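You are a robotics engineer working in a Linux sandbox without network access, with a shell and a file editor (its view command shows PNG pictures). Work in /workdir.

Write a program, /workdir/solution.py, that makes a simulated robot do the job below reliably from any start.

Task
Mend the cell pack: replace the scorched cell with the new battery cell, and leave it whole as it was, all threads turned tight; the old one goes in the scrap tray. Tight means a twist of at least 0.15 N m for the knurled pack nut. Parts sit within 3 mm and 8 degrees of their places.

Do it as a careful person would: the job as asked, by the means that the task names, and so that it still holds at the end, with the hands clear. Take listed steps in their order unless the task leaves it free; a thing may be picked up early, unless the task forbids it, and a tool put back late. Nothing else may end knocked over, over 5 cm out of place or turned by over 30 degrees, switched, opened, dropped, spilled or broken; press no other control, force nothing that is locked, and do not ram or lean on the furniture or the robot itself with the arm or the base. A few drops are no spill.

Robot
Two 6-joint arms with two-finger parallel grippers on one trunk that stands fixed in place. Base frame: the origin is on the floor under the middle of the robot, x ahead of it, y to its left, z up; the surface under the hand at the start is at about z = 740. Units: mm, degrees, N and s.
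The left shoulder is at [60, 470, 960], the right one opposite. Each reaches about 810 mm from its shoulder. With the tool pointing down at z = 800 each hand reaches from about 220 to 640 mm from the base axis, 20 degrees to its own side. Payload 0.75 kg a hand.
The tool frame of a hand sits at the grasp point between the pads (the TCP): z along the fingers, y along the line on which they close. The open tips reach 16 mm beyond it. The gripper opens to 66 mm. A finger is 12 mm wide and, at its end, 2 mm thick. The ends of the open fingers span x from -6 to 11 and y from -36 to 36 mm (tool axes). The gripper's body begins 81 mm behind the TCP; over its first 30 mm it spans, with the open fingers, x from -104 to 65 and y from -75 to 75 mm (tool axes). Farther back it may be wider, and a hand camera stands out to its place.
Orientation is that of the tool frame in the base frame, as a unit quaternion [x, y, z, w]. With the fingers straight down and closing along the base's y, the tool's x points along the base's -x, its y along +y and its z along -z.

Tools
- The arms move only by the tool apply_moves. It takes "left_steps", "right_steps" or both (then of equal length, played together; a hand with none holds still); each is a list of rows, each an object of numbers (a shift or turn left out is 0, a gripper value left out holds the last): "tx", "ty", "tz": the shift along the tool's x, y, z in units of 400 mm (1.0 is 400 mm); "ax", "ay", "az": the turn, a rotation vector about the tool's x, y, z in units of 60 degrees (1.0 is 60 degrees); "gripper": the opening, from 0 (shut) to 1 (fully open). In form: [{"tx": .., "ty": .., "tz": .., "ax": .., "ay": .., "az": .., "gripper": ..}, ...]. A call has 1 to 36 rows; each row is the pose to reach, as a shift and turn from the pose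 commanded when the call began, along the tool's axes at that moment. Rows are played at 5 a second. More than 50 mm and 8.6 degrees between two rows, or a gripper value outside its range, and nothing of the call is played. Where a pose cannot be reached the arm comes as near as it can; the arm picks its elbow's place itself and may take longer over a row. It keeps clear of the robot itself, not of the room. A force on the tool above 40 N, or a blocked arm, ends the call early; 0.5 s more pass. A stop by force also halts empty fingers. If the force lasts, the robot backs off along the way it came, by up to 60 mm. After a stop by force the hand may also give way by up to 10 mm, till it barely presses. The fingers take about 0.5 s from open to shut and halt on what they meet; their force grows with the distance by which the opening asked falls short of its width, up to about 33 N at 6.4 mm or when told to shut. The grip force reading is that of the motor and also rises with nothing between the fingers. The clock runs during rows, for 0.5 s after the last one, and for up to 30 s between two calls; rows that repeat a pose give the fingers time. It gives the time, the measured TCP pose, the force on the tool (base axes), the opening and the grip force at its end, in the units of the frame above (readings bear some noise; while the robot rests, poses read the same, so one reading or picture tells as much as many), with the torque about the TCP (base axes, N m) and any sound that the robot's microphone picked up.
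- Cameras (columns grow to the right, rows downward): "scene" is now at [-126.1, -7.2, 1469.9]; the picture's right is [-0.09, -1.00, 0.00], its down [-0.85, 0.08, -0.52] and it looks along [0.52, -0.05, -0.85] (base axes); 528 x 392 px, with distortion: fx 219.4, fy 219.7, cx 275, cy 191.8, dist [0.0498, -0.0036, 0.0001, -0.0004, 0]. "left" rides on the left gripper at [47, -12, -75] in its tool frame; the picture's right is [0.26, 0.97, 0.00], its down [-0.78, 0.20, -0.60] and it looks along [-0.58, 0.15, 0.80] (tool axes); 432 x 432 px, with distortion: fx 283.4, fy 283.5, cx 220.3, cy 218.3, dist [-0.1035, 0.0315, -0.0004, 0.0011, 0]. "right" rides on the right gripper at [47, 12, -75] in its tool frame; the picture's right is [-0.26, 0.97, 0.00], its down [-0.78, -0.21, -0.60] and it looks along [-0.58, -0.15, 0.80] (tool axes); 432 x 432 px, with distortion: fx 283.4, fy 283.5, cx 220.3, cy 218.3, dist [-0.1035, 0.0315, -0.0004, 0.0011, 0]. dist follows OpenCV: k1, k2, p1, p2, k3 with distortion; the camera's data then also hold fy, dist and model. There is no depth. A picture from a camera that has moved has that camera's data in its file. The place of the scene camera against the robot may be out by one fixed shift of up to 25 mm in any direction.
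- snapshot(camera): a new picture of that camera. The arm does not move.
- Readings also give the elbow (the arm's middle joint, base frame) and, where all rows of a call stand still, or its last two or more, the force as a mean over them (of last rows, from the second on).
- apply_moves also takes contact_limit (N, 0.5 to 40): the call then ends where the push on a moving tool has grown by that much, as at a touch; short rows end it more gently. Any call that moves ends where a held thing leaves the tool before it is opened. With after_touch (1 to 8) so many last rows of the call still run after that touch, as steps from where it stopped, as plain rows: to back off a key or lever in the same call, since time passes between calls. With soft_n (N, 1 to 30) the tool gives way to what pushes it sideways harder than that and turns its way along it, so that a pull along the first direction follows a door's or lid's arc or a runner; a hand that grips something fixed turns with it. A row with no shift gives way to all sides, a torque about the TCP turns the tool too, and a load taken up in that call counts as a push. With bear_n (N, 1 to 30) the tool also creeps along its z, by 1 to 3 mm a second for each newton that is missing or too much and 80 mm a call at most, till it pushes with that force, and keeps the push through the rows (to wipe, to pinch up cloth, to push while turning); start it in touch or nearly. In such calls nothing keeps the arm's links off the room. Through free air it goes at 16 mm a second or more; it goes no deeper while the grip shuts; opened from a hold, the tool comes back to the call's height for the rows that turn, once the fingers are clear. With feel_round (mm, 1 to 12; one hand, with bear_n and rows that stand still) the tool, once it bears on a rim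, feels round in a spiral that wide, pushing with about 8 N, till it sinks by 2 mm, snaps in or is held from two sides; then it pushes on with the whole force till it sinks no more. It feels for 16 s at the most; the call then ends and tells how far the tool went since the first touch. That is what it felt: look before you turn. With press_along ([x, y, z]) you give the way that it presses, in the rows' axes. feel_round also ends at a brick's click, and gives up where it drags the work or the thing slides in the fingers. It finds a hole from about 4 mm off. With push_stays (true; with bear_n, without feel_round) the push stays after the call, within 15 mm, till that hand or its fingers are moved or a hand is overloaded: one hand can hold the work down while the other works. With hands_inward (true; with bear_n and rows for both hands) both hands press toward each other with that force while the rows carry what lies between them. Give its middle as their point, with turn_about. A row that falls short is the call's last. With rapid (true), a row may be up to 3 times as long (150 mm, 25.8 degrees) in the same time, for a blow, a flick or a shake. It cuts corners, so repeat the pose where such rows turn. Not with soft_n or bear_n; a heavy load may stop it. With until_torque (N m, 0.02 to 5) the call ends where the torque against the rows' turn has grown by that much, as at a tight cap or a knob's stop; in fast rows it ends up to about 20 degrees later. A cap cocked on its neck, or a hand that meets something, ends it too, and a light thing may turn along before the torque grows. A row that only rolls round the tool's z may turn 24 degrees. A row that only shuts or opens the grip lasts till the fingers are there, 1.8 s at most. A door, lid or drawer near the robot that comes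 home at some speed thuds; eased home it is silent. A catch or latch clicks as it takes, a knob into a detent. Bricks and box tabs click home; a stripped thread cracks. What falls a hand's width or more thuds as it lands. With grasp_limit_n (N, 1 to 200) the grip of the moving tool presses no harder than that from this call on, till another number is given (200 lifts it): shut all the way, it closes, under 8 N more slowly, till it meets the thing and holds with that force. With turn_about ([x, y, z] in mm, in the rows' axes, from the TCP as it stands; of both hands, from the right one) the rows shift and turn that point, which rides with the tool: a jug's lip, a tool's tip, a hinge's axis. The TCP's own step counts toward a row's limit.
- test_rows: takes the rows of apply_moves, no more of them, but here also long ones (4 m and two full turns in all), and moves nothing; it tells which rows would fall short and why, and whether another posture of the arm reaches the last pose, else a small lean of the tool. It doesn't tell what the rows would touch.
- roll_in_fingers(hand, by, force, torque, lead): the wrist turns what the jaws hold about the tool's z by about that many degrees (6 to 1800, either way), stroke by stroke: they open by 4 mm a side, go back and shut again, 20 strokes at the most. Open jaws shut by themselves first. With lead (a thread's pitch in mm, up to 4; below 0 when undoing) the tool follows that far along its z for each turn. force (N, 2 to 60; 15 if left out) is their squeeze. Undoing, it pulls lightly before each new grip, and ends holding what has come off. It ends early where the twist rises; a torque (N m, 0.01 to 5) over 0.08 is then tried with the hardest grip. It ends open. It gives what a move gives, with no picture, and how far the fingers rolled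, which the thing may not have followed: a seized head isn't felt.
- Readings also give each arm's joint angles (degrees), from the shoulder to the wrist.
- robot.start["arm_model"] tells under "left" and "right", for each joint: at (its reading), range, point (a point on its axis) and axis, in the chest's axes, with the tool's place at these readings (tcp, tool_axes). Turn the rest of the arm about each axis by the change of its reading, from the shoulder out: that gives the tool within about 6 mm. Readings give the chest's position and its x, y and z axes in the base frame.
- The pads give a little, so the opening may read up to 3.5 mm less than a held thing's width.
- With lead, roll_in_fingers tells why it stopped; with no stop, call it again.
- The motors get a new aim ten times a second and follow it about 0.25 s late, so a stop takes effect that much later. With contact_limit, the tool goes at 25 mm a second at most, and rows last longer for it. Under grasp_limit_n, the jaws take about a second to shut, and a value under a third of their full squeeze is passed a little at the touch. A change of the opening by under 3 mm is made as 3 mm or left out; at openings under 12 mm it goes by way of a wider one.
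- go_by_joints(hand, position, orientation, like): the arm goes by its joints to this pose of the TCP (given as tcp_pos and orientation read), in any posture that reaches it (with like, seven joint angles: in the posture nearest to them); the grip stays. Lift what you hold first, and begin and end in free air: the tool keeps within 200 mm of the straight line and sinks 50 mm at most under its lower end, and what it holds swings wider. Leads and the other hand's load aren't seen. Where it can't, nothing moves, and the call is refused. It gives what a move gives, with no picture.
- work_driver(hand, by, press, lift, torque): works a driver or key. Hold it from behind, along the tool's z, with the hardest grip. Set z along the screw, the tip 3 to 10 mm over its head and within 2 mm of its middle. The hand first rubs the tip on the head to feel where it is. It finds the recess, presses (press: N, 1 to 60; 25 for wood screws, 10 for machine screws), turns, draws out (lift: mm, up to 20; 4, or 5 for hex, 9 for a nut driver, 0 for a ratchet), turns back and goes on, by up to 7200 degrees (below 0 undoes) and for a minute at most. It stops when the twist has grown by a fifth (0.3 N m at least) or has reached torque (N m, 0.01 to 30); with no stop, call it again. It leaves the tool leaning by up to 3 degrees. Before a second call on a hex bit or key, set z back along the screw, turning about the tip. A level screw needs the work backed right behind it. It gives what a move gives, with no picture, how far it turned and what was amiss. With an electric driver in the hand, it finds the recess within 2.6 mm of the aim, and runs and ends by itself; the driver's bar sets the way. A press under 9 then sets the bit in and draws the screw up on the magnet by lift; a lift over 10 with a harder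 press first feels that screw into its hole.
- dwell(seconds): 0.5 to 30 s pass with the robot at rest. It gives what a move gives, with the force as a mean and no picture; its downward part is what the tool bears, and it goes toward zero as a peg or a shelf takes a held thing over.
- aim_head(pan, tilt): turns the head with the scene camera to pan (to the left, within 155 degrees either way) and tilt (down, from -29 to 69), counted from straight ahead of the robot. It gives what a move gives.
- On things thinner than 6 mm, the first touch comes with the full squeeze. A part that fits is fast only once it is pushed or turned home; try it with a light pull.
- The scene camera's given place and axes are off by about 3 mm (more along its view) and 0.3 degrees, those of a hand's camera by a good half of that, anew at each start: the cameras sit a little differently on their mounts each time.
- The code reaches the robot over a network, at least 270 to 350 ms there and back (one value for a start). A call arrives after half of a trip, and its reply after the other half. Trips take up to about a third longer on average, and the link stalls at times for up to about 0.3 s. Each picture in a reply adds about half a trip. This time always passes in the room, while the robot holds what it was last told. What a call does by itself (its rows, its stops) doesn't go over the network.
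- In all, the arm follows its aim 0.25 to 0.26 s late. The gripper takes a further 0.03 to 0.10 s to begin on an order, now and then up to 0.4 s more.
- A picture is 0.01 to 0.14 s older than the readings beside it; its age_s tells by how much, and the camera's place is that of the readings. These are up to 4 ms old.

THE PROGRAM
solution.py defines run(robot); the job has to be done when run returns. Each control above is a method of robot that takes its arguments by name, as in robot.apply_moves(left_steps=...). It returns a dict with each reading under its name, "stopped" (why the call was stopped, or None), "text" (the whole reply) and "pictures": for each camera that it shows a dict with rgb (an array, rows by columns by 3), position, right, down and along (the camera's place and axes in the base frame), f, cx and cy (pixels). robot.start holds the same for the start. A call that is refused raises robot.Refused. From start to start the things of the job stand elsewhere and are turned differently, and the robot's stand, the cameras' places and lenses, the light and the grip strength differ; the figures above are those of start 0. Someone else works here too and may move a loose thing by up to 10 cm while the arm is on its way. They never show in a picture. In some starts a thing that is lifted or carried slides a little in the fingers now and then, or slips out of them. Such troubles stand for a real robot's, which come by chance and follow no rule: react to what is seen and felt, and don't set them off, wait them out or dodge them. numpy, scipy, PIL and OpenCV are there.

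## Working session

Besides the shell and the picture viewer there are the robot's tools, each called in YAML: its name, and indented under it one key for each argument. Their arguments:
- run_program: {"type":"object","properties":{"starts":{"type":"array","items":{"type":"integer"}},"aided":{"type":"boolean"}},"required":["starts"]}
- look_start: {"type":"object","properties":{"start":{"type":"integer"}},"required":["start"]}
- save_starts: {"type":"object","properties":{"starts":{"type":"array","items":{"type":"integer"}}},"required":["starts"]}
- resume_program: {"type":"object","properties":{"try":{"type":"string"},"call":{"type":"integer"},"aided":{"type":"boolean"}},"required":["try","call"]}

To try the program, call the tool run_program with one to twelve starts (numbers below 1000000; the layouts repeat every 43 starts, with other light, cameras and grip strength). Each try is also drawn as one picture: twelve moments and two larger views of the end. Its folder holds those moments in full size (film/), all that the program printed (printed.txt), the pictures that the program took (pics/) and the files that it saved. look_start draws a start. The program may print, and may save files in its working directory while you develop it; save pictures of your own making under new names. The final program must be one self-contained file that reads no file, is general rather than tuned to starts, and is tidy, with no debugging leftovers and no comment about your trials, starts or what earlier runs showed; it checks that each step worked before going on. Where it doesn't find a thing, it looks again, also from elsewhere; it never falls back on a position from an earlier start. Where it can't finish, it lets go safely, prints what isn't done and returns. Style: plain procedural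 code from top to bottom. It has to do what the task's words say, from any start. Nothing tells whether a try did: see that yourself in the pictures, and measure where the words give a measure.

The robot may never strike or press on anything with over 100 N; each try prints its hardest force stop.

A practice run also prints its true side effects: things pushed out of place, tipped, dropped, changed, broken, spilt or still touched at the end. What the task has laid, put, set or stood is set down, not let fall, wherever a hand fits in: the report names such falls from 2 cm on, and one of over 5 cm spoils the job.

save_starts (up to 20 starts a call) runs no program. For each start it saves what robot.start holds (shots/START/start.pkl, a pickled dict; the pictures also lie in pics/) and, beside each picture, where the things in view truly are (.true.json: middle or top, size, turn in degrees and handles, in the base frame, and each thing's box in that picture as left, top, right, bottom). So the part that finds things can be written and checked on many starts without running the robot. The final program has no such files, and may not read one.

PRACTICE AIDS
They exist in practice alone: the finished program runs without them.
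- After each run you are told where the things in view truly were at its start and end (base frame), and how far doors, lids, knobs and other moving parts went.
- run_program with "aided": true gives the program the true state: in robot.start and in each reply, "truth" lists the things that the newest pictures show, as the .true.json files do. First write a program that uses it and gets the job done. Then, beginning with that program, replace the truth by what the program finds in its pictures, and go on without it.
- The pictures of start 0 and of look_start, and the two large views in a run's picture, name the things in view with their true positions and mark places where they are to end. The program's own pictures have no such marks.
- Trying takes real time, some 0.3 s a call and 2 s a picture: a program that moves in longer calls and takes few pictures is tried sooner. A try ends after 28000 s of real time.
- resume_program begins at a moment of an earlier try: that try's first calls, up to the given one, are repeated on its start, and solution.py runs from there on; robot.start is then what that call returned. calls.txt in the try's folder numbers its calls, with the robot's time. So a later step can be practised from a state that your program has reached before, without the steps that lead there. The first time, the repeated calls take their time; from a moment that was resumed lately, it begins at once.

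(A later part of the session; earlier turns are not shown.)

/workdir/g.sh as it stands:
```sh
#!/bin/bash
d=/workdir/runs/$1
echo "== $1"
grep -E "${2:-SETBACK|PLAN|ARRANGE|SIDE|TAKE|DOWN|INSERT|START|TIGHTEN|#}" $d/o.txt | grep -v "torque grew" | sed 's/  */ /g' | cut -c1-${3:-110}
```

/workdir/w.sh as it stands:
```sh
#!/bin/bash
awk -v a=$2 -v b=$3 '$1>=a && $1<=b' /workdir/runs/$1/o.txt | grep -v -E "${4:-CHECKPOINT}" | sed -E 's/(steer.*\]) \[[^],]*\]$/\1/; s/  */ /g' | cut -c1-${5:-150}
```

```bash
cd /workdir && cat src/f_room.py src/a_geom.py
```

```text
# ---------------------------------------------------------------- room to move

DECK = np.vstack([grid([177], range(-420, 421, 10), [795, 815]), grid([117, 147, 177], range(-420, 421, 10), [838])])
LATTICE = grid(*[np.linspace(-1, 1, 4)] * 3)


def outline(name):
    """Points on the outside of a thing, in its own frame."""
    if name == "leaflet":
        return sheet(range(-217, 218, 14), range(0, 267, 14))
    if name == "tray":
        return np.vstack([grid([-70, 70], range(-55, 56, 11), [15, 35]), grid(range(-70, 71, 10), [-55, 55], [15, 35])])
    rings = {"pack": [(32, 0), (28, 26), (25, 55), (32, 81), (NUT_R, NUT_Z + NUT_H)],
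             "top": [(28, 0), (32, 14), (9, 20)], "nut": [(NUT_R, 0), (NUT_R, NUT_H)]}
    return np.vstack([ring(r, z, 12) for r, z in rings.get(name, [(CELL_R, z) for z in (0, 22, 44, CELL_H)])])


OUTLINES = {name: outline(name) for name in [*GRIPS, "tray", "leaflet"]}


def middle_of(name, pose):
    return carry(pose, OUTLINES[name]).mean(0)


def underside(name, pose):
    return carry(pose, OUTLINES[name])[:, 2].min()


def hand_boxes(opening, load=None, held=None, gap=0.0):
    """Middles and half sizes of boxes round the fingertips, the rest of a gripper and its load, in the tool's frame."""
    half = opening / 2
    fingers = [(-6, 11, half + 9, -5, TIP), (-18, 18, half + 22, -30, -5)]
    body = [(-28, 25, half + 27, -75, -30), (-22, 16, 75, -96, -75), (-115, -40, 22, -137, -95),
            (15, 66, 34, -95, -72), (-42, 42, 42, -240, -96)]
    boxes = [[[x0, side * gap / 2, z0], [x1, side * y, z1]] for x0, x1, y, z0, z1 in fingers for side in (-1, 1)]
    boxes += [[[x0, -y, z0], [x1, y, z1]] for x0, x1, y, z0, z1 in body]
    if load:
        points = carry(held, OUTLINES[load])
        boxes.append([points.min(0), points.max(0)])
    low, high = np.swapaxes(boxes, 0, 1)
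    return (high + low) / 2, abs(high - low) / 2


def hand_points(pose, opening=FULL_OPEN):
    middles, halves = hand_boxes(opening)
    return carry(pose, (middles[:, None] + halves[:, None] * LATTICE).reshape(-1, 3))


def obstacles(*but):
    """Points on the robot's deck, on the holding hand and on the things on the table, but for the named ones."""
    holder = [hand_points(tool(STATE["holder"]))] if STATE["holder"] else []
    return np.vstack([DECK, *holder] + [carry(p, OUTLINES[name]) for name, p in PLACES.items() if name not in but])


def room(poses, boxes, points):
    """The least distance, up to 40, from boxes that ride on the tool at some poses to points."""
    least = 40.0
    for pose in poses:
        local = carry(inv(pose), points)
        local = local[norm(local[:, :2], axis=1) < 160]
        beyond = abs(local[:, None] - boxes[0]) - boxes[1]
        least = np.min(norm(np.maximum(beyond, 0), axis=2) + np.minimum(beyond.max(2), 0), initial=least)
    return least


def lowest(pose, boxes):
    """The heights over the table of the undersides of boxes that ride on the tool."""
    return carry(pose, boxes[0])[:, 2] - boxes[1] @ abs(pose[2, :3]) - TABLE_Z


def freest(hand, poses):
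    """The first of some poses beside the pack that leaves a hand and its load room, or else the one with the most."""
    arm = ARMS[hand]
    boxes, points = hand_boxes(reading(hand, "width"), arm["load"], arm["held"]), obstacles(arm["load"], "pack")
    return max(poses, key=lambda pose: min(room([pose], boxes, points), 12))


def travel(hand, goal, opening=None):
    """Go to a true pose, rising on the way no higher than is needed to clear everything."""
    arm, start = ARMS[hand], tool(hand)
    boxes = hand_boxes(max(reading(hand, "width"), opening or 0), arm["load"], arm["held"])
    points, routes = obstacles(arm["load"]), []
    enough = min(18, room([start, goal], boxes, points) - 2)
    for level in min(max(start[2, 3], goal[2, 3]), TABLE_Z + 180) + np.arange(0, 161, 20):
        first, last = (within_reach(hand, shift(z=max(level - p[2, 3], 0)) @ p) for p in (start, goal))
        plumb = [upright(p[:2, 3], p[2, 3], facing_of(p)) for p in (first, last) if lean_of(p) < 142]
        route = [first] + [p for p in plumb if reaches(hand, p)] + [last]
        poses = [pose for ends in zip(route, route[1:]) for pose in line(hand, *ends, 15)]
        over_table = min(lowest(pose, boxes).min() for pose in poses)
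        routes.append((room(poses, boxes, points) if over_table > 15 else over_table - 100, route))
        if routes[-1][0] > enough or level > TABLE_Z + 280:
            break
    route = max(routes, key=lambda option: option[0])[1] + [within_reach(hand, goal)]
    for stop in route:
        if stop is route[-1] or min(norm(pose_error(stop, end)) for end in (start, route[-1])) > 8:
            move(hand, stop, opening, 20 if arm["load"] else 35)
            require(norm(lack(hand, stop)) < 30, f"the {hand} arm was stopped on its way")


def home(hand):
    place = (250, 330 if hand == "left" else -330)
    return upright(place, 1040, outward(hand, place))


def go_home(hand):
    if norm(lack(hand, home(hand))) > 40:
        travel(hand, home(hand))


def other_than(hand):
    return HANDS[hand == "left"]


def nearest_hands(place):
    return sorted(HANDS, key=lambda hand: norm(place[:2] - shoulder(hand)[:2]))


def make_way(hand):
    """Send the other hand home unless it holds the pack."""
    if not STATE["holder"]:
        go_home(other_than(hand))


"""Replace the scorched cell of the cell pack.

The hand cameras locate each part by fitting a solid model to its edges. Views of the
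pack calibrate the arms, and every grasp and insertion is aimed from a fresh picture.
Poses are 4 x 4 matrices; units are mm, degrees, N and s.
"""
from itertools import islice, product

import cv2
import numpy as np
from scipy.optimize import least_squares
from scipy.spatial import ConvexHull, cKDTree
from scipy.spatial.transform import Rotation

HANDS = ("left", "right")
TABLE_Z = 740.0
FULL_OPEN = 66.0
TIP = 16.0                      # the fingertips' reach beyond the TCP
WRIST = 200.0                   # from the wrist's centre to the TCP
REACH = 596.0                   # from the shoulder to the wrist's centre, at most
JOINTS = [0, 1, 3, 4, 5, 6]     # the six real joints among the seven readings
DOWN = np.diag([-1.0, 1.0, -1.0])

STATE = {}                      # the robot, its last reply and the plan
ARMS = {}                       # for each hand: model, calibration, commanded pose and load
PLACES = {}                     # the poses of the things that stand on the table
FITTED = set()                  # the parts in the pack, of "old", "new", "top" and "nut"

inv = np.linalg.inv
norm = np.linalg.norm


class Setback(Exception):
    """A step did not work out and has to be begun again."""


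def require(condition, complaint):
    if not condition:
        raise Setback(complaint)


def lose(name, place, complaint):
    """Forget where a thing is, so that it is looked for, beginning near a place."""
    PLACES.pop(name, None)
    STATE["missed at"] = place[:2, 3]
    raise Setback(complaint)


# ---------------------------------------------------------------- geometry

def frame(rotation=None, position=None):
    pose = np.eye(4)
    if rotation is not None:
        pose[:3, :3] = rotation
    if position is not None:
        pose[:3, 3] = position
    return pose


def shift(x=0.0, y=0.0, z=0.0):
    return frame(position=[x, y, z])


def turn(x=0.0, y=0.0, z=0.0):
    return frame(Rotation.from_rotvec([x, y, z], degrees=True).as_matrix())


def turn_of(pose):
    return Rotation.from_matrix(pose[:3, :3]).as_rotvec(degrees=True)


def carry(pose, points):
    return np.asarray(points, float) @ pose[:3, :3].T + pose[:3, 3]


def unit(v):
    return v / np.maximum(norm(v, axis=-1, keepdims=True), 1e-9)


def ramp(x, low, high):
    return np.clip((x - low) / (high - low), 0, 1)


def heading(v):
    return float(np.degrees(np.arctan2(v[1], v[0])))


def toward(angle):
    return np.array([np.cos(np.radians(angle)), np.sin(np.radians(angle))])


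def wrap(angle, period=360.0):
    return (angle + period / 2) % period - period / 2


def lean_of(pose):
    """The angle between a part's z axis and the vertical."""
    return float(np.degrees(np.arccos(np.clip(pose[2, 2], -1, 1))))


def stands(pose):
    return lean_of(pose) < 14


def upright(xy, z, facing, tilt=0.0):
    """The tool at a place, its camera looking toward a heading; tilt raises it from pointing down."""
    return frame((turn(z=facing) @ turn(y=-tilt))[:3, :3] @ DOWN, [xy[0], xy[1], z])


def facing_of(pose):
    return heading(pose[:3, 1]) - 90


def grid(*axes):
    return np.stack(np.meshgrid(*axes, indexing="ij"), -1).reshape(-1, len(axes)).astype(float)


def ring(radius, z, count=8):
    return np.array([[*radius * toward(360 * k / count), z] for k in range(count)])


def fractions(count):
    """Equal steps up to 1, more than count of them."""
    return np.linspace(0, 1, int(count) + 2)[1:]


# ---------------------------------------------------------------- kinematics

def forward(hand, q):
    """The tool's pose at joint angles q, and its Jacobian."""
    model = ARMS[hand]["model"]
    pose = STATE["chest"]
    axes, points = [], []
    for angle, j in zip(q, JOINTS):
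        axis, point = unit(np.array(model["axis"][j])), np.array(model["point"][j])
        axes.append(pose[:3, :3] @ axis)
        points.append(carry(pose, point))
        pose = pose @ shift(*point) @ turn(*axis * (angle - model["at"][j])) @ shift(*-point)
    pose = pose @ frame(Rotation.from_matrix(np.array(model["tool_axes"]).T).as_matrix(), model["tcp"])
    axes = np.array(axes)
    return pose, np.vstack([np.radians(np.cross(axes, pose[:3, 3] - points)).T, axes.T])


def pose_error(goal, pose):
    return np.r_[goal[:3, 3] - pose[:3, 3], turn_of(goal[:3, :3] @ pose[:3, :3].T)]


def shoulder(hand):
    return carry(STATE["chest"], ARMS[hand]["model"]["point"][1])


def wrist_of(pose):
    return carry(pose, [0, 0, -WRIST])


def outward(hand, place):
    """The heading from a shoulder to a place."""
    return heading(np.asarray(place)[:2] - shoulder(hand)[:2])


def posture(hand, goal):
    """Rough joint angles for a pose, with the elbow up and the forearm rolled least."""
    side = -1 if hand == "left" else 1
    out = wrist_of(goal) - shoulder(hand)
    rise = heading([norm(out[:2]), out[2]])
    bend = np.degrees(np.arccos(min(norm(out) / 606, 0.995)))
    local = (inv(turn(z=heading(out)) @ turn(y=bend - rise)) @ goal)[:3, :3] @ [[0, 0, -1], [0, 1, 0], [1, 0, 0]]
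    forearm, pitch, spin = Rotation.from_matrix(local).as_euler("XYX", degrees=True)
    if abs(forearm) > 90:
        forearm, pitch, spin = wrap(forearm + 180), -pitch, wrap(spin + 180)
    return [side * heading(out), 78.7 - rise - bend, 11.3 + 2 * bend, side * forearm, pitch, side * spin]


def inverse(hand, goal, q=None):
    """Joint angles for a pose, or for as near to it as the arm reaches; near q if that is given."""
    goal = within_reach(hand, goal, REACH + 9)
    q = np.array(posture(hand, goal) if q is None else q, float)
    for _ in range(40):
        pose, jacobian = forward(hand, q)
        error = pose_error(goal, pose)
        if abs(error).max() < 1e-3:
            break
        step = np.linalg.solve(jacobian.T @ jacobian + 1e-4 * np.eye(6), jacobian.T @ error)
        q += step * min(1, 15 / max(abs(step).max(), 1e-9))
        q[2] = max(q[2], 14.0)
    return q


def reaches(hand, pose, sideways=False, limit=REACH):
    """Whether an arm reaches a pose with some play; only sideways may the wrist bend upward."""
    out = wrist_of(pose) - shoulder(hand)
    if norm(out) > limit or norm(out[:2]) < 190:
        return False
    q = posture(hand, pose)
    return q[1] < 67 and abs(q[5]) < 166 and (abs(q[4]) > 12 if sideways else 20 < q[4] < 120)


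def within_reach(hand, pose, limit=REACH):
    """A pose drawn toward the shoulder as far as the arm needs it."""
    out = wrist_of(pose) - shoulder(hand)
    return shift(*unit(out[:2]) * min(0, np.sqrt(limit ** 2 - out[2] ** 2) - norm(out[:2]))) @ pose


def line(hand, start, end, step):
    """Poses along a straight line, turning the way that the wrist's range allows."""
    first, last = (outward(hand, wrist_of(p)) + wrap(facing_of(p) - outward(hand, wrist_of(p))) for p in (start, end))
    spin = last - first if abs(last - first) < 345 else 0.0
    rest = turn_of(inv(turn(z=spin) @ start) @ end)
    return [frame((turn(z=spin * t) @ start @ turn(*rest * t))[:3, :3], start[:3, 3] * (1 - t) + end[:3, 3] * t)
            for t in fractions(max(norm(end[:3, 3] - start[:3, 3]) / step, (abs(spin) + norm(rest)) / 8))]
```

```bash
cd /workdir && for s in 43 47 55; do ./g.sh 047_start$s; done
```

```text
== 047_start43
56.0 ARRANGE [0. 0. 0. 0. 0. 0.]
56.0 PLAN 10.0 left 112.87 -7.94 102.06 []
59.4 SETBACK it found no way there; nothing moved
64.5 ARRANGE [0. 0. 0. 0. 0. 0.]
64.5 PLAN 10.0 left 114.8 -7.98 102.02 []
75.6 SIDE [ 1.33 0.88 0.35 0. 0. -2.07] [ 52. 45.7 83.4 -103.6 -55.2 62.2]
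341.3 DOWN left nut [ 0.34 1.87 -0.1 0.46 0.52 -0.13]
382.4 TAKE left top 54.4 [1.91 0.18 6.64]
401.6 DOWN left top [ 0.69 1.47 0.26 0.47 -0.11 -0.63]
430.6 TAKE left old 16.6 [2.52 0.96 7.8 ]
455.4 DOWN left old [ 2.62 0.85 0.11 -0.45 -1.14 -0.07]
485.9 TAKE left new 16.3 [2.33 0.92 7.46]
517.9 INSERT new (0, 0) -0.02 [ 0.74 -0.59 -0.02 0.04 -0.01 0.2 ]
544.7 TAKE left top 54.4 [2.45 0.1 8.3 ]
572.9 INSERT top (0, 0) -0.18 [ 0.62 -0.97 -0.18 -0.04 0.36 0.09]
583.4 PLAN 10.0 left 474.24 -7.15 102.85 []
594.5 SIDE [ 1.44 0.21 0.13 0. 0. -1.63] [ 52.1 46.3 81.9 -103.4 -54.9 63.2]
627.3 TAKE left nut 24.8 [0.04 0.07 7.27]
654.4 START [ -0.04 -0.26 -3.13 -0.23 -0.73 -109.43] 9.1 -0.04
948.6 TAKE left old 16.3 [2.85 0.28 8.04]
966.2 DOWN left old [-0.88 1.14 2.16 0.29 0.03 0.38]
== 047_start47
62.9 ARRANGE [ 0. -18. 0. 0. 0. 0.]
86.3 TAKE right pack 54.4 [ 1.35 -0.21 6.13]
103.4 DOWN right pack [ 4.84 -0.46 0.17 -0.04 -0.58 0.26]
114.9 PLAN 8.32 right 265.06 -111.06 28.94 []
126.6 SIDE [ 2.03 -0.29 -1.15 0. 0. 1.25] [ 34.1 43. 88.2 -97.3 -53.5 59.5]
366.7 DOWN right nut [ 1.41 -0.22 0.69 0.34 0.33 0.07]
411.6 TAKE right top 54.3 [2.7 0.04 6.38]
433.9 DOWN right top [ 0.58 -0.92 -0.29 -0.14 0.7 -0.25]
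466.9 TAKE right old 16.5 [ 0.23 -0.07 3.37]
489.2 DOWN right old [ 4.96 1.73 3.39 0.59 -0.9 -0.2 ]
512.4 TAKE right new 16.5 [ 2.63 -0.11 7.84]
538.4 INSERT new (0, 0) -0.63 [ 3.12 0.48 -0.64 -0.16 0.45 -0.33]
565.0 SETBACK the fingers missed the pack's top
612.6 TAKE right top 54.4 [2.61 0.02 8.52]
646.3 INSERT top (0, 0) 0.41 [ 2.93 -1.09 0.41 0.84 1.58 0.08]
659.2 PLAN 8.1 right -94.74 -111.43 28.57 []
671.0 SIDE [ 3.21 1.05 -1.67 0. 0. 1.57] [ 34.6 43.3 87.5 -97.4 -52.9 60.3]
700.7 TAKE right nut 24.2 [ 1.75 -0.42 8.17]
723.1 START [ 2.73 -0.76 -4.08 1.01 -0.35 -139.47] 9.0 -0.03
== 047_start55
55.9 ARRANGE [ 0. 0. 0. 0. 0. -12.]
72.0 TAKE left pack 54.1 [2.42 0. 8.11]
86.2 DOWN left pack [ 5.97 -1.24 0.2 -0. -1.05 0.03]
96.7 SETBACK the hands can't both get at the pack
112.8 ARRANGE [ 0. 0. 0. 0. 0. -12.]
123.8 TAKE left pack 54.4 [ 2.45 -0.13 8.11]
139.0 DOWN left pack [ 6.45 -6.44 0.2 -1.49 -1.27 0.21]
149.8 PLAN 2.0 left 89.3 -34.79 115.21 []
160.6 SIDE [ 1.33 1.79 -0.04 0. 0. -0.94] [ 57.6 46.2 79.7 -78.5 -28.4 67.8]
381.7 DOWN left nut [-2.74 1.64 -0.84 -0.67 -0.01 0.07]
423.2 TAKE left top 54.4 [ 2.71 -0.08 8.45]
442.8 DOWN left top [-0.33 1.25 -0.03 0.33 0.17 -0.18]
472.9 TAKE left old 16.6 [ 2.2 -0.66 7.63]
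495.5 DOWN left old [-1.47 -0.32 0.38 0.01 -0.18 0.18]
518.7 TAKE left new 16.6 [2.6 0.23 8.04]
543.4 INSERT new (0, 0) -1.25 [ 1.37 -0.27 -1.25 -0.25 0.21 -0.09]
570.5 TAKE left top 54.4 [ 2.71 -0.08 8.74]
599.9 INSERT top (0, 0) -0.05 [ 0.95 -0.15 -0.06 0.02 0.56 0.09]
610.3 PLAN 2.0 left 448.43 -34.12 115.88 []
620.8 SIDE [ 1.85 1.07 -0.16 0. 0. -0.55] [ 57.7 46.5 78.9 -79. -27.4 69. ]
658.5 TAKE left nut 24.3 [-0.19 -0.02 6.84]
684.1 START [ 0.17 0.04 -3.31 0.11 -0.01 -149.59] 10.9 0.0
941.9 TAKE left old 16.6 [2.28 0.05 7.31]
960.8 DOWN left old [-1.3 1.68 0.22 0.45 0.14 0.12]
991.7 TAKE left pack 54.4 [3.81 0.14 5.23]
1007.2 DOWN left pack [ 4.29 -5.26 0.36 -1.21 -0.78 0.28]
```

```bash
cd /workdir && ./w.sh 047_start43 50 80; echo; ./w.sh 047_start47 548 615 "steer|shove|CHECKPOINT"; echo; ./w.sh 047_start55 50 152 "steer|shove|lower|CHECKPOINT"
```

```text
50.3 pic 29
50.3 fit pack 0.96 216 [252.43 137.92 740.44] 0.63 True False
50.3 fit pack 0.88 206 [252.38 138.04 740.38] 0.63 True False
50.3 calibrate right [-0. -0.29 -0.26 2.8 0.88 0.65 -0.03 -0.05 -0.06 -1.04 -0.58 -0.11] 0.55
56.0 pic 32
56.0 spot pack 260.12 132.38 0.0 0.67
56.0 join [-15.76 10.75 0. ] [ 0.91 -2. ]
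56.0 pic 33
56.0 spot tray 363.33 -122.83 106.25 1.0
56.0 spot pack 272.88 130.12 0.0 0.67
56.0 spot new 456.06 30.56 0.0 0.91
56.0 STEP 1 take the nut off {'leaflet': (546, 0, 740, -101), 'tray': (363, -122, 740, 106), 'pack': (272, 130, 740, 22), 'new': (456, 30, 740, 0)}
56.0 ARRANGE [0. 0. 0. 0. 0. 0.]
56.0 PLAN 10.0 left 112.87 -7.94 102.06 []
59.4 SETBACK it found no way there; nothing moved
59.4 pic 36
59.4 spot tray 363.33 -123.17 106.46 1.0
59.4 spot pack 272.88 130.12 0.0 0.67
59.4 spot new 456.25 30.46 0.0 0.9
64.5 pic 39
64.5 fit pack 0.98 215 [272.83 129.73 739.78] 0.1 True False
64.5 fit pack 0.89 201 [272.84 129.73 739.77] 0.1 True False
64.5 nut seen 0.98
64.5 ARRANGE [0. 0. 0. 0. 0. 0.]
64.5 PLAN 10.0 left 114.8 -7.98 102.02 []
75.6 pic 45
75.6 fit pack 0.81 170 [273.58 130.25 740.13] 0.51 True False
75.6 fit pack 0.6 127 [273.5 131.15 740.19] 0.44 True False
75.6 SIDE [ 1.33 0.88 0.35 0. 0. -2.07] [ 52. 45.7 83.4 -103.6 -55.2 62.2]
79.1 shove right [-6.21 -0.97 -1.63 -0. -0.06 -0.75] [-2.3, -3.8, 0.4]

551.4 pic 396
551.4 fit pack 0.87 219 [436.25 -43.38 741.03] 0.04 True False
551.4 white [1. 1.]
551.4 white [1. 1.]
551.4 white [1. 1.]
551.4 old seen 0.89
551.4 STEP 5 put the top back {'leaflet': (508, -18, 740, -91), 'tray': (403, -298, 740, 58), 'pack': (436, -43, 741, -125), 'nut': (400, -139, 739, 0
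555.5 pic 399
555.5 fit top 0.98 278 [340.84 -3.58 740.08] 0.68 True False
555.5 fit top 0.88 253 [340.88 -3.6 740.05] 0.72 True False
565.0 SETBACK the fingers missed the pack's top
581.1 pic 418
581.1 spot tray 403.0 -298.0 58.75 1.0
585.9 pic 421
585.9 fit pack 0.87 223 [436.56 -43.32 741.12] 0.03 True False
585.9 white [1. 1.]
585.9 white [1. 1.]
585.9 white [1. 1.]
585.9 old seen 0.89
589.2 pic 424
589.2 spot top 354.45 -82.52 0.0 1.0
589.2 spot top 682.44 11.52 0.0 0.52
589.2 fit top 0.92 262 [357.65 -80.6 739.25] 0.59 True False
589.2 fit top 0.93 262 [357.63 -80.61 739.3 ] 0.65 True False
589.2 fit top 0.89 255 [357.57 -80.69 739.48] 0.79 True False
589.2 fit top 0.92 261 [357.63 -80.61 739.3 ] 0.65 True False
589.2 fit top 0.89 254 [357.57 -80.69 739.48] 0.8 True False
589.2 fit top 0.89 252 [357.55 -80.69 739.56] 0.76 True False
589.2 fit top 0.89 251 [357.55 -80.66 739.55] 0.69 True False
589.2 fit top 0.89 255 [357.56 -80.69 739.48] 0.79 True False
589.2 fit top 0.93 263 [357.63 -80.61 739.31] 0.65 True False
589.2 fit top 0.89 255 [357.56 -80.69 739.48] 0.8 True False
589.2 fit top 0.93 263 [357.63 -80.61 739.3 ] 0.64 True False
589.2 fit top 0.92 261 [357.63 -80.61 739.29] 0.58 True False
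589.2 fit top 0.93 263 [357.63 -80.6 739.27] 0.59 True False
589.2 fit top 0.93 262 [357.61 -80.63 739.35] 0.64 True False
589.2 fit top 0.89 254 [357.56 -80.69 739.48] 0.79 True False
589.2 fit top 0.93 261 [357.61 -80.63 739.35] 0.63 True False
589.2 fit top 0.89 254 [357.57 -80.69 739.47] 0.78 True False
589.2 fit top 0.89 251 [357.55 -80.67 739.55] 0.69 True False
595.4 pic 427
595.4 fit top 0.98 276 [357.42 -80.4 740.51] 0.41 True False
595.4 fit top 0.89 254 [357.42 -80.44 740.49] 0.56 True False
612.6 TAKE right top 54.4 [2.61 0.02 8.52]

50.0 pic 28
50.0 fit pack 0.93 224 [325.57 206.65 740.16] 0.35 True False
50.0 fit pack 0.78 200 [325.77 206.6 740.19] 0.3 True False
50.0 calibrate right [ 0. 0.66 -0.69 -5.03 1.24 -0.52 -0.04 -0.06 0.05 0.02 -0.32 -0.43] 0.42
55.9 pic 31
55.9 spot pack 309.25 214.88 0.0 0.78
55.9 join [ 6.65 -7.22 0. ] [-0.72 0.83]
55.9 pic 32
55.9 spot tray 288.45 -32.45 10.23 1.0
55.9 spot pack 316.6 211.35 0.0 0.78
55.9 spot new 212.5 73.88 0.0 0.64
55.9 STEP 1 take the nut off {'leaflet': (501, 107, 740, -85), 'tray': (288, -32, 740, 10), 'pack': (316, 211, 740, 82), 'new': (210, 73, 740, 0)}
55.9 ARRANGE [ 0. 0. 0. 0. 0. -12.]
61.3 pic 35
61.3 fit pack 1.0 234 [316.07 211.49 740.07] 0.1 True False
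61.3 fit pack 0.95 220 [316.07 211.5 740.07] 0.1 True False
72.0 TAKE left pack 54.1 [2.42 0. 8.11]
78.4 load pack 0.96 191 [ 2.11 0.43 86.56] [ 0.01 -0.09]
78.4 pic 49
86.2 DOWN left pack [ 5.97 -1.24 0.2 -0. -1.05 0.03]
96.7 pic 64
96.7 fit pack 0.99 227 [321.73 210.46 739.74] 0.09 True False
96.7 fit pack 0.94 206 [321.73 210.46 739.73] 0.09 True False
96.7 SETBACK the hands can't both get at the pack
108.5 pic 73
108.5 spot tray 288.7 -32.1 10.12 1.0
108.5 spot pack 320.5 210.0 0.0 0.77
108.5 spot new 212.5 73.88 0.0 0.64
112.8 pic 76
112.8 fit pack 0.97 223 [321.94 210.3 740.01] 0.03 True False
112.8 fit pack 0.93 205 [321.95 210.32 740.02] 0.03 True False
112.8 nut seen 0.99
112.8 ARRANGE [ 0. 0. 0. 0. 0. -12.]
115.3 pic 78
115.3 fit pack 0.96 213 [321.67 210.23 739.94] 0.17 True False
115.3 fit pack 0.89 201 [321.67 210.23 739.94] 0.17 True False
123.8 TAKE left pack 54.4 [ 2.45 -0.13 8.11]
130.2 load pack 0.92 183 [ 2.36 0.38 86.04] [-0.11 -0.14]
130.2 pic 90
139.0 DOWN left pack [ 6.45 -6.44 0.2 -1.49 -1.27 0.21]
149.8 pic 106
149.8 fit pack 0.96 205 [326.57 205.36 739.83] 0.12 True False
149.8 fit pack 0.9 193 [326.57 205.36 739.85] 0.11 True False
149.8 PLAN 2.0 left 89.3 -34.79 115.21 []
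```

```bash
cd /workdir && cat src/g_look.py; cat dev.py; cat mock.py | head -80
```

```text
# ---------------------------------------------------------------- looking

MOUNTS = {"left": shift(47, -12, -75) @ turn(-31.19, -23.95, 72.46),
          "right": shift(47, 12, -75) @ turn(-25.67, -33.37, 100.85)}


def look(hand):
    """A hand camera's picture, with the camera's true pose and what hides part of the view.

    The picture's data refine the tool's pose, and it shows how a load sits in the fingers.
    """
    arm = ARMS[hand]
    picture = classify(call("snapshot", camera=hand)["pictures"][hand])
    arm["seen"] = camera_pose(picture) @ inv(MOUNTS[hand])
    arm["bias"] = 0.5 * arm["bias"] + 0.5 * (arm["seen"][:3, 3] - reading(hand, "tcp_pos"))
    picture["q"] = angles(hand)
    picture["pose"] = tool(hand) @ arm["mount"]
    picture["hiding"] = [(finger_model(reading(hand, "width")), inv(arm["mount"]))]
    if arm["load"]:
        measure_load(hand, picture)
        picture["hiding"].append((model_of(arm["load"]), inv(arm["mount"]) @ arm["held"]))
    trace_picture(picture)
    return picture


def measure_load(hand, picture):
    """Refit the pose of a held thing, which can slide and pivot between the pads.

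    Right over the pack a cell mirrors its cup, and its foot can't be made out.
    """
    arm = ARMS[hand]
    name, fits = arm["load"], []
    if name == "new" and "pack" in PLACES and norm(pose_error(tool(hand) @ arm["held"], PLACES["pack"])[:2]) < 32:
        return
    axes = shift(z=GRIPS[name]["height"]) @ turn(z=heading(arm["held"][1, :3]) - 90)
    slid = [shift(z=z) for z in (0, 8)]
    pivoted = [shift(z=TIP / 2) @ turn(y=angle) @ shift(z=-TIP / 2) for angle in range(-96, 97, 12)]
    for changes, doubt, enough in ((slid[:1], 1, 0.8), (slid, 4, 0.45), (pivoted, 4, 0.55)):
        spread, searches = (2 * doubt, 0.4, 1.5 * doubt, 0.1, 3 * doubt, 0.5), (30, 20) * (doubt > 1) + (10, 6, 4, 3, 3)
        for solids, change in product(guises(name)[:2], changes):
            guess = inv(arm["mount"]) @ change @ arm["held"]
            pose, share, count = fit(picture, solids, guess, picture["hiding"], spread, searches, axes)
            fits.append((share ** 2 * count / (10 + doubt), pose, share, count))
        _, pose, share, count = max(fits, key=lambda result: result[0])
        trace("load", name, share, count, (arm["mount"] @ pose)[:3, 3], (arm["mount"] @ pose)[:2, 2] * 57.3)
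        if share > enough and count > (15 if name == "nut" else 28):
            arm["held"] = arm["mount"] @ pose
            return


def match(picture, name, guess, turns, hiding, slack):
    """Fit a thing's model from a guess at several turns; give how well it fits, and its pose in the camera's frame."""
    flats, askew = name in ("pack", "top"), name in ("old", "new") and 5 < lean_of(guess) % 90 < 85
    doubt = 10 if askew else slack if flats and (name == "top" or "top" in FITTED) else 0.06
    axes = frame(guess[:3, :3].T, [0, 0, CELL_H / 2 if askew else GRIPS[name]["height"]])
    found, least = [], 0.5 if stands(guess) and name != "top" and name not in STATE["fallen"] else 0.65
    for solids, angle in product(guises(name), turns if flats else [0]):
        pose, share, count = fit(picture, solids, inv(picture["pose"]) @ guess @ turn(z=angle), hiding,
                                 (30, 30, 4 if askew else 3 * doubt, doubt, doubt, 20), (16, 10, 6, 4, 3, 3), axes)
        middle, place = middle_of(name, pose), picture["pose"] @ pose
        rise = underside(name, place) - underside(name, guess)
        level = -4 < rise < np.clip(abs(lean_of(place) - 90), 4, 12) if askew else abs(rise) < 10 * slack
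        hidden = name != "pack" and norm(middle) > min(cast(hiding, unit(middle)[None])[0][0] + 15, 380)
        trace_if(share > 0.45, "fit", name, share, count, (picture["pose"] @ pose)[:3, 3], lean_of(picture["pose"] @ pose), level, hidden)
        if share > least and count > 20 and level and not hidden:
            found.append((share * count, share, pose))
    return next((f[1:] for f in found if f[0] >= 0.95 * max(f[0] for f in found)), (0.0, None))


def recognise(picture, name, slack=1):
    """A thing's pose in the camera's frame: where it was, or else wherever and however the picture shows it.

    slack tells how much the camera's own pose is in doubt.
    """
    hiding = picture["hiding"]
    if name != "pack" and "pack" in PLACES:
        hiding = hiding + [(model_of("pack"), inv(picture["pose"]) @ PLACES["pack"])]
    kinds, best = ["open pack" if name == "pack" and "top" not in FITTED else name], (0.0, None)
    if name in PLACES:
        best = match(picture, name, PLACES[name], [0] if "open pack" in kinds else [0, 60], hiding, slack)
    kinds += [kind for kind in FALLEN if kind.endswith(name)]
    guesses = (spot @ FALLEN.get(kind, bearing(name, PLACES.get(name, np.eye(4)))) for kind in kinds
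               for spot in spots(picture, kind, ground_seen(picture), (240, 240)) if plausible(kind, spot))
    while best[0] <= 0.8 * (name in STATE["fallen"]) and (guess := next(guesses, None)) is not None:
        found = match(picture, name, guess, sorted(range(-160, 181, 20), key=abs), hiding, slack)
        best = max(best, found, key=lambda result: result[0])
    return best[1]


def meet_level(picture, pixels, z):
    """Where the rays through pixels meet a level."""
    place, ways = picture["pose"][:3, 3], rays(picture, pixels) @ picture["pose"][:3, :3].T
    return place + ways * (place[2] - z) / np.maximum(-ways[:, 2:], 0.3)


def ground_seen(picture):
    return meet_level(picture, [[picture["cx"], picture["cy"]]], TABLE_Z)[0, :2]


def plausible(kind, pose):
    """Whether a thing can be there: not on the leaflet, whose pictures look like it, nor inside the pack."""
    if kind != "leaflet" and "leaflet" in PLACES:
        x, y, _ = carry(inv(PLACES["leaflet"]), pose[:3, 3])
        if abs(x) < 215 and y > 0:
            return False
    if kind in ("pack", "open pack", "leaflet") or "pack" not in PLACES:
        return True
    gap = norm(pose[:2, 3] - PLACES["pack"][:2, 3])
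    return gap < 35 if kind == "perched nut" else gap > (18 if kind.startswith(("leaning", "propped")) else 35)


def bearing(name, pose):
    """A thing's turn about the vertical; a round thing has none."""
    return turn(z=heading(pose[:3, 0]) * (name in ("pack", "top")))


def white_end(picture, cell):
    """Whether the upper end of a cell shows the white ring of a sound cell's plus pole, which is grey in the shade."""
    pixels = project(picture, carry(inv(picture["pose"]) @ cell, ring(5.5, CELL_H - 1.5, 12)))
    trace("white", sample(picture["like"], pixels[None])[0].mean(0)[[WHITE, GREY]])
    return sample(picture["like"], pixels[None])[0].mean(0)[[WHITE, GREY]].sum() > 0.5 + 0.8 * max(cell[2, 2], 0)


def shows_boss(picture, nut):
    """Whether the nut's face has the step of its boss, which belongs underneath."""
    points = carry(inv(picture["pose"]) @ nut, [ring(r, NUT_H, 24) for r in np.arange(5, 10.6, 0.5)])
    light = sample(cv2.GaussianBlur(picture["image"], (0, 0), 0.7), project(picture, points)).mean(2)
    dip = np.percentile(1 - light.min(0) / light.max(0), 80)
    trace("boss", dip)
    return dip > 0.22


def sight(hand, name, picture=None):
    """Look at a thing and note where it is; tell whether it was seen."""
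    picture = picture or look(hand)
    seen = recognise(picture, name)
    if seen is None:
        return False
    pose, height = picture["pose"] @ seen, GRIPS[name]["height"]
    if stands(pose):
        pose = shift(*carry(pose, [0, 0, height]) - [0, 0, height]) @ bearing(name, pose)
        if name == "nut" and name in STATE["fallen"] and shows_boss(picture, pose):
            pose = pose @ shift(z=NUT_H) @ turn(x=180)
        if name == "new" and name in STATE["fallen"] and not white_end(picture, pose):
            pose = pose @ END_FOR_END
    elif name in ("old", "new") and pose[:3, 2] @ PLACES.get(name, pose)[:3, 2] < -0.8:
        pose = pose @ END_FOR_END
    PLACES[name] = pose
    return True


def ground_is(picture, material, place, radius):
    """How much of the ground about a place looks like a material, as far as it is in view."""
    seen = carry(inv(picture["pose"]), place + np.vstack([ring(r * radius, 0, 12) for r in (0.3, 0.65, 1)]))
    pixels = project(picture, seen)
    shown = (cast(picture["hiding"], unit(seen))[1] == BACK) & (abs(pixels - picture["cx"]) < picture["cx"]).all(1)
    return sample(picture["like"], pixels[None])[0, shown, material].mean() if shown.sum() > 3 else 1.0


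def viewpoint(hand, point, distance, spin=0.0, least=0.0):
    """A free pose that shows a point between the open fingers, leaning outward as the reach demands."""
    radial = outward(hand, point)
    poses = [upright(point[:2], point[2], radial, lean) @ turn(z=-spin - more) @ shift(15, 0, -distance)
             for lean in np.arange(least, 56, 5) for more in (0, -30, 30, -60, 60, -90, 90)]
    points, boxes = obstacles(), hand_boxes(FULL_OPEN)
    return next((p for p in poses if reaches(hand, p) and room([p], boxes, points) > 15), None)


def overview():
    """The scene camera's picture."""
    picture = STATE["scene"] = classify(call("snapshot", camera="scene")["pictures"]["scene"])
    picture.update(pose=shift(*STATE["scene shift"]) @ camera_pose(picture), hiding=[])
    trace_picture(picture)
    return picture


def survey():
    """Look over the table, and note what is new or has been moved."""
    picture = overview()
    wanted = {"leaflet": "leaflet" not in PLACES, "tray": True, "pack": "top" in FITTED,
              "new": "new" not in FITTED | STATE["fallen"]}
    for name in filter(wanted.get, wanted):
        found = [pose for pose in spots(picture, name) if plausible(name, pose)]
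        stayed = name != "tray" and name in PLACES and any(norm(p[:2, 3] - PLACES[name][:2, 3]) < 15 for p in found)
        if found and not stayed:
            PLACES[name] = found[0]


def strays():
    """The places where the scene camera saw something small on the mat that is not accounted for."""
    picture = STATE["scene"]
    covered = (picture["like"][..., MAT] < 0.7).astype(np.uint8)
    small = cv2.morphologyEx(covered, cv2.MORPH_TOPHAT, cv2.getStructuringElement(cv2.MORPH_ELLIPSE, (31, 31)))
    known = [carry(pose, OUTLINES[name]) for name, pose in PLACES.items()] + [hand_points(home(h)) for h in HANDS]
    for points in known:
        hull = cv2.convexHull(np.rint(project(picture, carry(inv(picture["pose"]), points))).astype(np.int32))
        cv2.polylines(cv2.fillConvexPoly(small, hull, 0), [hull], True, 0, 4)
    _, _, sizes, middles = cv2.connectedComponentsWithStats(cv2.erode(small, np.ones((2, 2), np.uint8)))
    places = meet_level(picture, middles, TABLE_Z + 15)[(sizes[:, 4] > 2) & (sizes[:, 4] < 900)]
    return [p for p in places if 185 < p[0] < 640 and abs(p[1]) < 480 and plausible("nut", shift(*p))]


def view(hand, point, distance):
    """Take a hand to where its camera shows a point; tell whether there is such a place."""
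    pose = viewpoint(hand, point, distance)
    if pose is not None:
        make_way(hand)
        travel(hand, pose, FULL_OPEN)
    return pose is not None


def examine(name):
    """Take a close look at a thing on the table."""
    locate(name)
    middle = middle_of(name, PLACES[name])
    hand = next((hand for hand in nearest_hands(middle) if view(hand, middle, 100)), None)
    if hand is None:
        del PLACES[name]
        raise Setback(f"{TITLES[name]} is out of reach")
    must_see(hand, name)


def locate(name):
    """Look for a missing thing with the hand cameras: at what the scene camera saw, then all over the mat."""
    if name in PLACES:
        return
    last = np.r_[STATE["missed at"], TABLE_Z + 20]
    table = grid([240, 400, 550], range(-375, 376, 150), last[2:])
    mat = [place for place in table if ground_is(STATE["scene"], MAT, place, 60) > 0.3]
    for places in (strays(), [last, PLACES["tray"][:3, 3]] + mat):
        for place in sorted(places, key=lambda p: norm(p - last)):
            if view(nearest_hands(place)[0], place, 170) and sight(nearest_hands(place)[0], name):
                return
    raise Setback(f"{TITLES[name]} is not to be seen")


# ---------------------------------------------------------------- calibration

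def calibrate_mount(hand, picture):
    """Find where the camera sits on the hand from the outline of the open fingers."""
    lines = [(FINGER_ROOT[0], FINGER_TIP[0], np.linspace(0.05, 0.96, 25)),
             (FINGER_TIP[0], FINGER_TIP[1], np.linspace(0.15, 0.85, 10)),
             (FINGER_TIP[2], FINGER_ROOT[2], np.linspace(0.04, 0.7, 20))]
    points = np.array([a + (b - a) * t for a, b, steps in lines for t in steps]) + [0, reading(hand, "width") / 2, 0]
    ways = np.array([unit(b - a) for a, b, steps in lines for _ in steps])
    points, ways = np.vstack([points, points * [1, -1, 1]]), np.vstack([ways, ways * [-1, 1, -1]])

    def pixels_at(offset, where):
        return project(picture, carry(inv(shift(*offset) @ MOUNTS[hand]), where))

    offset = np.zeros(3)
    for reach in (25, 16, 10, 6, 3):
        pixels = pixels_at(offset, points)
        way = unit(pixels_at(offset, points + 0.1 * ways) - pixels)
        normals = np.c_[way[:, 1], -way[:, 0]]
        away, clear = find_edges(picture, pixels, normals, np.full(len(way), BLACK), np.full(len(way), BACK), reach)
        found = pixels + away[:, None] * normals
        result = least_squares(lambda x: np.r_[((pixels_at(x, points) - found) * normals).sum(1) * clear, x / 2],
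                               offset, loss="cauchy", f_scale=reach / 4)
        offset = result.x
    share = np.mean((clear > 0.5) & (abs(result.fun[:-3]) < 1))
    trace("mount", hand, offset, share)
    if share > 0.6:
        ARMS[hand]["mount"] = shift(*offset) @ MOUNTS[hand]
    return share > 0.6


def solve_offsets(hand, views):
    """Find the joints' offsets that make views of the standing pack agree.

    views holds pairs of joint readings and the pack's pose in the camera's frame.
    Gives the pack's pose, or None where the views disagree.
    """
    arm = ARMS[hand]
    first = forward(hand, views[0][0] + arm["offsets"])[0] @ arm["mount"] @ views[0][1]

    def pack_at(x):
        return shift(*first[:2, 3] + x[9:11], TABLE_Z) @ turn(z=heading(first[:3, 0]) + x[11])

    def misses(x):
        mount = shift(*x[6:9]) @ arm["mount"]
        errors = [pose_error(forward(hand, q + x[:6])[0] @ mount @ seen @ shift(z=80), pack_at(x) @ shift(z=80))
                  for q, seen in views]
        return np.r_[np.ravel(errors) / 0.2, x / [0.4, 0.5, 0.5, 3, 3, 2, 0.3, 0.3, 0.3, 50, 50, 20]]

    result = least_squares(misses, np.r_[arm["offsets"], np.zeros(6)])
    worst = 0.2 * abs(result.fun[:-12]).max()
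    trace("calibrate", hand, result.x, worst)
    if worst > 1.2:
        return None
    arm["offsets"], arm["mount"] = result.x[:6], shift(*result.x[6:9]) @ arm["mount"]
    return pack_at(result.x)


def calibrate_arm(hand):
    """Look at the pack from several sides to learn how the arm's readings err."""
    arm, views = ARMS[hand], []
    for distance, spin, least in ((130, 0, 5), (65, -60, 0), (60, 60, 0), (60, 0, 35), (60, 0, 0)):
        pose = viewpoint(hand, carry(PLACES["pack"], [0, 0, 81]), distance, spin, least)
        if pose is None:
            continue
        travel(hand, pose, FULL_OPEN)
        picture = look(hand)
        if not views:
            calibrate_mount(hand, picture)
        seen = recognise(picture, "pack", 5)
        if seen is None:
            del PLACES["pack"]
            raise Setback("the pack is not where it was")
        views.append((picture["q"], seen))
        pack = solve_offsets(hand, views[1:] or views)
        require(pack is not None, "the views of the pack disagree")
        PLACES["pack"] = pack
    require(len(views) > 2, f"the {hand} hand can't get a view of the pack")
    arm["pack"] = PLACES["pack"][:3, 3]
    go_home(hand)


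def join_frames(scene_pack):
    """Turn both arms' frames about their shoulders, and shift the scene camera's, to agree on the pack."""
    def pack_seen(hand, angle):
        return shoulder(hand) + carry(turn(z=angle), ARMS[hand]["pack"] - shoulder(hand))

    turns = least_squares(lambda a: np.r_[pack_seen("left", a[0]) - pack_seen("right", a[1]), a], [0, 0]).x
    trace("join", ARMS["right"]["pack"] - ARMS["left"]["pack"], turns)
    for hand, angle in zip(HANDS, turns):
        ARMS[hand]["offsets"][0] += angle * np.sign(ARMS[hand]["model"]["axis"][0][2])
    PLACES["pack"] = frame((turn(z=turns[1]) @ PLACES["pack"])[:3, :3], pack_seen("right", turns[1]))
    error = PLACES["pack"][:2, 3] - scene_pack[:2, 3]
    STATE["scene shift"] += error
    PLACES.update({name: shift(*error) @ pose for name, pose in PLACES.items() if name != "pack"})


import glob,pickle,json,sys,time
for _f in sorted(glob.glob('/workdir/src/[a-w]_*.py')): exec(compile(open(_f).read(),_f,'exec'))
from mont import mont
np.set_printoptions(precision=2,suppress=True,linewidth=200)
def rpose(r,h): return frame(Rotation.from_quat(r[h+'_orientation']).as_matrix(),r[h+'_tcp_pos'])
def draw(p,solids,M,others=(),sc=3,half=100):
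    X,u,nn,a,b=visible_edges(p,solids,M,others)
    im=cv2.resize((255*(p['rgb'][:,:,::-1]/255.)**0.7).astype(np.uint8),None,fx=sc,fy=sc,interpolation=cv2.INTER_CUBIC)
    if len(X)==0: return cv2.resize(im,(int(2*half*sc),)*2)
    off,w=find_edges(p,u,nn,a,b,3)
    for a,ww,o in zip(u,w,off): cv2.circle(im,tuple(((a+.5)*sc).astype(int)),1,(0,255,0) if ww>.5 and abs(o)<1 else (0,0,255),-1)
    c=((u.min(0)+u.max(0))/2*sc).astype(int); h=int(half*sc); c=np.clip(c,h,np.array(im.shape[1::-1])-h)
    return im[c[1]-h:c[1]+h,c[0]-h:c[0]+h]
def lastrun(k=-1): return sorted(glob.glob('/workdir/runs/*'))[k]
_TR=[None]
def trace(*a):
    if _TR[0] is None: _TR[0]=open('o.txt','w') if '/runs/' in __import__('os').getcwd() else sys.stdout
    print(STATE.get('reply',{}).get('time'),*[round(float(x),2) if isinstance(x,(float,np.floating)) else x for x in a],file=_TR[0],flush=True)
def extra(r): return [l for l in r['text'].split('\n') if not l.startswith(('left_','right_','chest','head','time','stops so far','left joints allow','right joints allow'))]
def truth(name,r=None): return [(t['centre'],t['yaw'],t['tilt']) for t in (r or STATE['reply'])['truth'] if t['name']==name]
def checkpoint(name,**kw):
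    pickle.dump((ARMS,{k:v for k,v in STATE.items() if k!='robot'},kw,PLACES,FITTED,_N[0]),open(name+'.pkl','wb')); trace('CHECKPOINT',name,_N[0])
def restore(robot,path):
    a,s,kw,pl,fi,n=pickle.load(open(path,'rb')); ARMS.update(a); STATE.update(s); STATE['robot']=robot; PLACES.update(pl); FITTED.update(fi); _N[0]=n; return kw
def trace_if(c,*a):
    if c: trace(*a)
def trace_picture(p):
    p['meta']=dict(places=dict(PLACES),fitted=set(FITTED),arms={h:dict(a) for h,a in ARMS.items()},truth=STATE['reply'].get('truth')); dump(p,'p%04d'%_N[0]); trace('pic',_N[0])
def trace_step(k):
    checkpoint('s%d'%k); trace('STEP',k,STEPS[k][1],{n:tuple(int(v) for v in [*p[:3,3],heading(p[:3,0])]) for n,p in PLACES.items()})
def resume(robot,run,k,last=99):
    restore(robot,f'/workdir/runs/{run}/s{k}.pkl')
    for j in range(k,min(last+1,len(STEPS))):
        trace_step(j)
        if not persist(STEPS[j][0],3): return
_N=[0]; _call=call
def call(name,**kw):
    _N[0]+=1; r=_call(name,**kw)
    if name!='snapshot' and (extra(r) or r['stopped']): trace('  #',_N[0],name,extra(r))
    return r
def dump(p,name): pickle.dump({k:v for k,v in p.items() if k not in('like','image')},open(name+'.pic','wb'))
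def load(f): return classify(pickle.load(open(f,'rb')))
def layout(s):
    o={}
    for c in ['scene','left','right']:
        for t in json.load(open(f'/workdir/shots/{s%43}/pics/000_{c}.true.json'))['things']:
            n=t['name']; k={'cell pack base':'pack','cell pack top':'pack','scrap tray':'tray','scrap':'tray','leaflet':'leaflet'}.get(n)
            if n=='battery cell' and t['centre'][2]<776: k='new'
            if k: o[k]=(np.array(t.get('centre',t.get('top'))[:2]),t['yaw'])
    return o
def classes(p):
    col={ORANGE:(0,140,255),GREEN:(0,200,0),TEAL:(220,220,0),GREY:(90,90,90),WHITE:(160,160,160),RED:(0,0,255),MAT:(120,0,0)}
    return np.clip(sum(p['like'][...,k:k+1]*np.array(c) for k,c in col.items()),0,255).astype(np.uint8)
"""kinematic stand-in for the robot: finds dead ends of the planning"""
exec(open('/workdir/dev.py').read())
import traceback
LOG=[]; TRUE={}; W={}; M={}
def trace(*a):
    if a[0] in('SETBACK',): LOG.append(str(a[1]))
    if a[0]=='TAKE': M['takes'].append(a[1][0]+':'+a[2])
def trace_step(k): M['step']=k
def trace_picture(p): pass
def print(*a,_p=print,**k):
    if k.pop('force',0): _p(*a,flush=True)
    elif str(a[0]).startswith('not done'): LOG.append('NOT DONE')
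def read_pose(h): return ARMS[h].get('aim',rpose(STATE['reply'],h))
tool=read_pose
def joints(h): return np.array(posture(h,ARMS[h]['aim']))
def reading(h,n): return W[h] if n=='width' else np.zeros(3)
def pushing(h): return 10*(h==STATE['holder'])
def calibrate_mount(*a): return True
def check(h,pose):
    a=ARMS[h]; b=hand_boxes(W[h],a['load'],a['held'],W[h]*(not a['load']))
    pts={n:carry(p,OUTLINES[n]) for n,p in TRUE.items() if n!=a['load'] and n!=M.get('near')}; pts['deck']=DECK; mm,hh=hand_boxes(60,gap=56); pts['hand']=carry(tool(other_than(h)),(mm[:,None]+hh[:,None]*LATTICE).reshape(-1,3))
    for n,p in pts.items():
        if n=='pack' and (norm(pose[:2,3]-TRUE['pack'][:2,3])<50 or h==STATE['holder']): continue
        if n in GRIPS and norm(carry(inv(pose),carry(TRUE[n],[0,0,GRIPS[n]['height']]))[:2])<8: continue
        r=room([pose],b if not(n=='hand' and a['load']=='nut') else hand_boxes(26),p)
        if r<M['room'][0]: M['room']=(round(r),n,M['step'],h,[f.name for f in traceback.extract_stack()][-5:-2])
def play(h,aims,opening=None,**o):
    if opening is not None and opening>0: W[h]=min(opening,66)
    for aim in aims:
        if norm(wrist_of(aim)-shoulder(h))>606: LOG.append('reach %d '%M['step']+str([f.name for f in traceback.extract_stack()][-6:-1])); return dict(arrived=False,stopped=None)
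        ARMS[h]['aim']=aim; check(h,aim)
    return dict(arrived=True,stopped=None)
def move(h,goal,opening=None,step=30.): return play(h,[within_reach(h,a,REACH+7) for a in line(h,ARMS[h]['aim'],goal,20)],opening)['arrived']
def swing(h,goal): ARMS[h]['aim']=goal
def settle(h,goal,*a,**k): move(h,goal); require(norm(lack(h,goal))<3,'cannot settle')
def approach(h,goal,*a,**k): move(h,goal); return norm(lack(h,goal))
def lower(h,z,*a): move(h,shift(z=z-tool(h)[2,3])@tool(h)); return 0
def back_off(h,d,*a): return play(h,[tool(h)@shift(z=-d-2)])['arrived']
def grip(h,opening):
    a=ARMS[h]
    if opening>0:
        if a['load'] and a['load'] not in FITTED: TRUE[a['load']]=tool(h)@a['held']
        elif a['load']: TRUE.pop(a['load'],None)
        a['load']=None; W[h]=min(opening,66)
    import inspect; n=inspect.stack(0)[1].frame.f_locals.get('name')
    return GRIPS[n]['width']-1.5 if opening==0 and n in GRIPS else W[h]
_req=require
def require(c,t):
    if 'missed' not in t: _req(c,t)
def look(h):
    a=ARMS[h]; return dict(pose=tool(h)@a['mount'],f=283,fy=283,cx=218,cy=218,hiding=[(finger_model(GRIPS[a['load']]['width'] if a['load'] else W[h]),inv(a['mount']))])
def free(n,p):
    o=np.vstack([carry(q,OUTLINES[k]) for k,q in TRUE.items() if k!=n]+([hand_points(tool(STATE['holder']))] if STATE.get('holder') else [])); me=carry(p,OUTLINES[n])
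    inside=n!='tray' and 'tray' in TRUE and (abs(carry(inv(TRUE['tray']),p[:3,3])[:2])<[70,55]).all()
    behind='leaflet' in TRUE and n!='leaflet' and carry(inv(TRUE['leaflet']),p[:3,3])[1]>0
    return cKDTree(o[:,:2]).query(me[:,:2])[0].min()>22 and me[:,0].min()>205 and p[0,3]<540 and not inside and not behind
def sight(h,n,picture=None):
    if n in M['movable'] and not ARMS[h]['load'] and RNG.random()<.3 and not (n=='pack' and STATE['holder']==other_than(h)):
        for _ in range(30):
            p=shift(*RNG.uniform(30,100)*toward(RNG.uniform(0,360)))@TRUE[n]
            if free(n,p): TRUE[n]=p; M['movable']=[]; M['takes'].append(f'<{n}@{M["step"]} {p[:2,3].astype(int)}>'); break
    p=look(h); m=carry(inv(p['pose'])@TRUE[n],OUTLINES[n]); u=project(p,m)
    vis=((abs(u-218)<215).all(1)&(cast(p['hiding'],unit(m))[1]==BACK)).mean()
    if vis>(.15 if n=='pack' else .6): PLACES[n]=TRUE[n]; return True
    return False
def ground_is(p,mat,place,r):
    if p!='scene': return 1
    P=place+np.vstack([ring(k*r,0,12) for k in(.3,.65,1)])
    return ((P[:,0]>222)&~(abs(carry(inv(TRUE['tray']),P)[:,:2])<[75,60]).all(1)&~((abs(carry(inv(TRUE['leaflet']),P)[:,:2]-[0,150])<[217,150]).all(1) if 'leaflet' in TRUE else np.zeros(36,bool))).mean()
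def strays(): return [TRUE[n][:3,3]+[0,0,15] for n in TRUE if n not in PLACES]
def survey():
    STATE['scene']='scene'
    PLACES.update({n:TRUE[n] for n in TRUE if n in('leaflet','tray') or n=='pack' and 'top' in FITTED or n=='new' and 'new' not in FITTED})
def get_bearings():
    survey()
    for h in HANDS: go_home(h)
    for h in HANDS:
        n=0
        for d,s,l in ((130,0,5),(65,-60,0),(60,60,0),(60,0,35),(60,0,0)):
            v=viewpoint(h,carry(PLACES['pack'],[0,0,81]),d,s,l)
```

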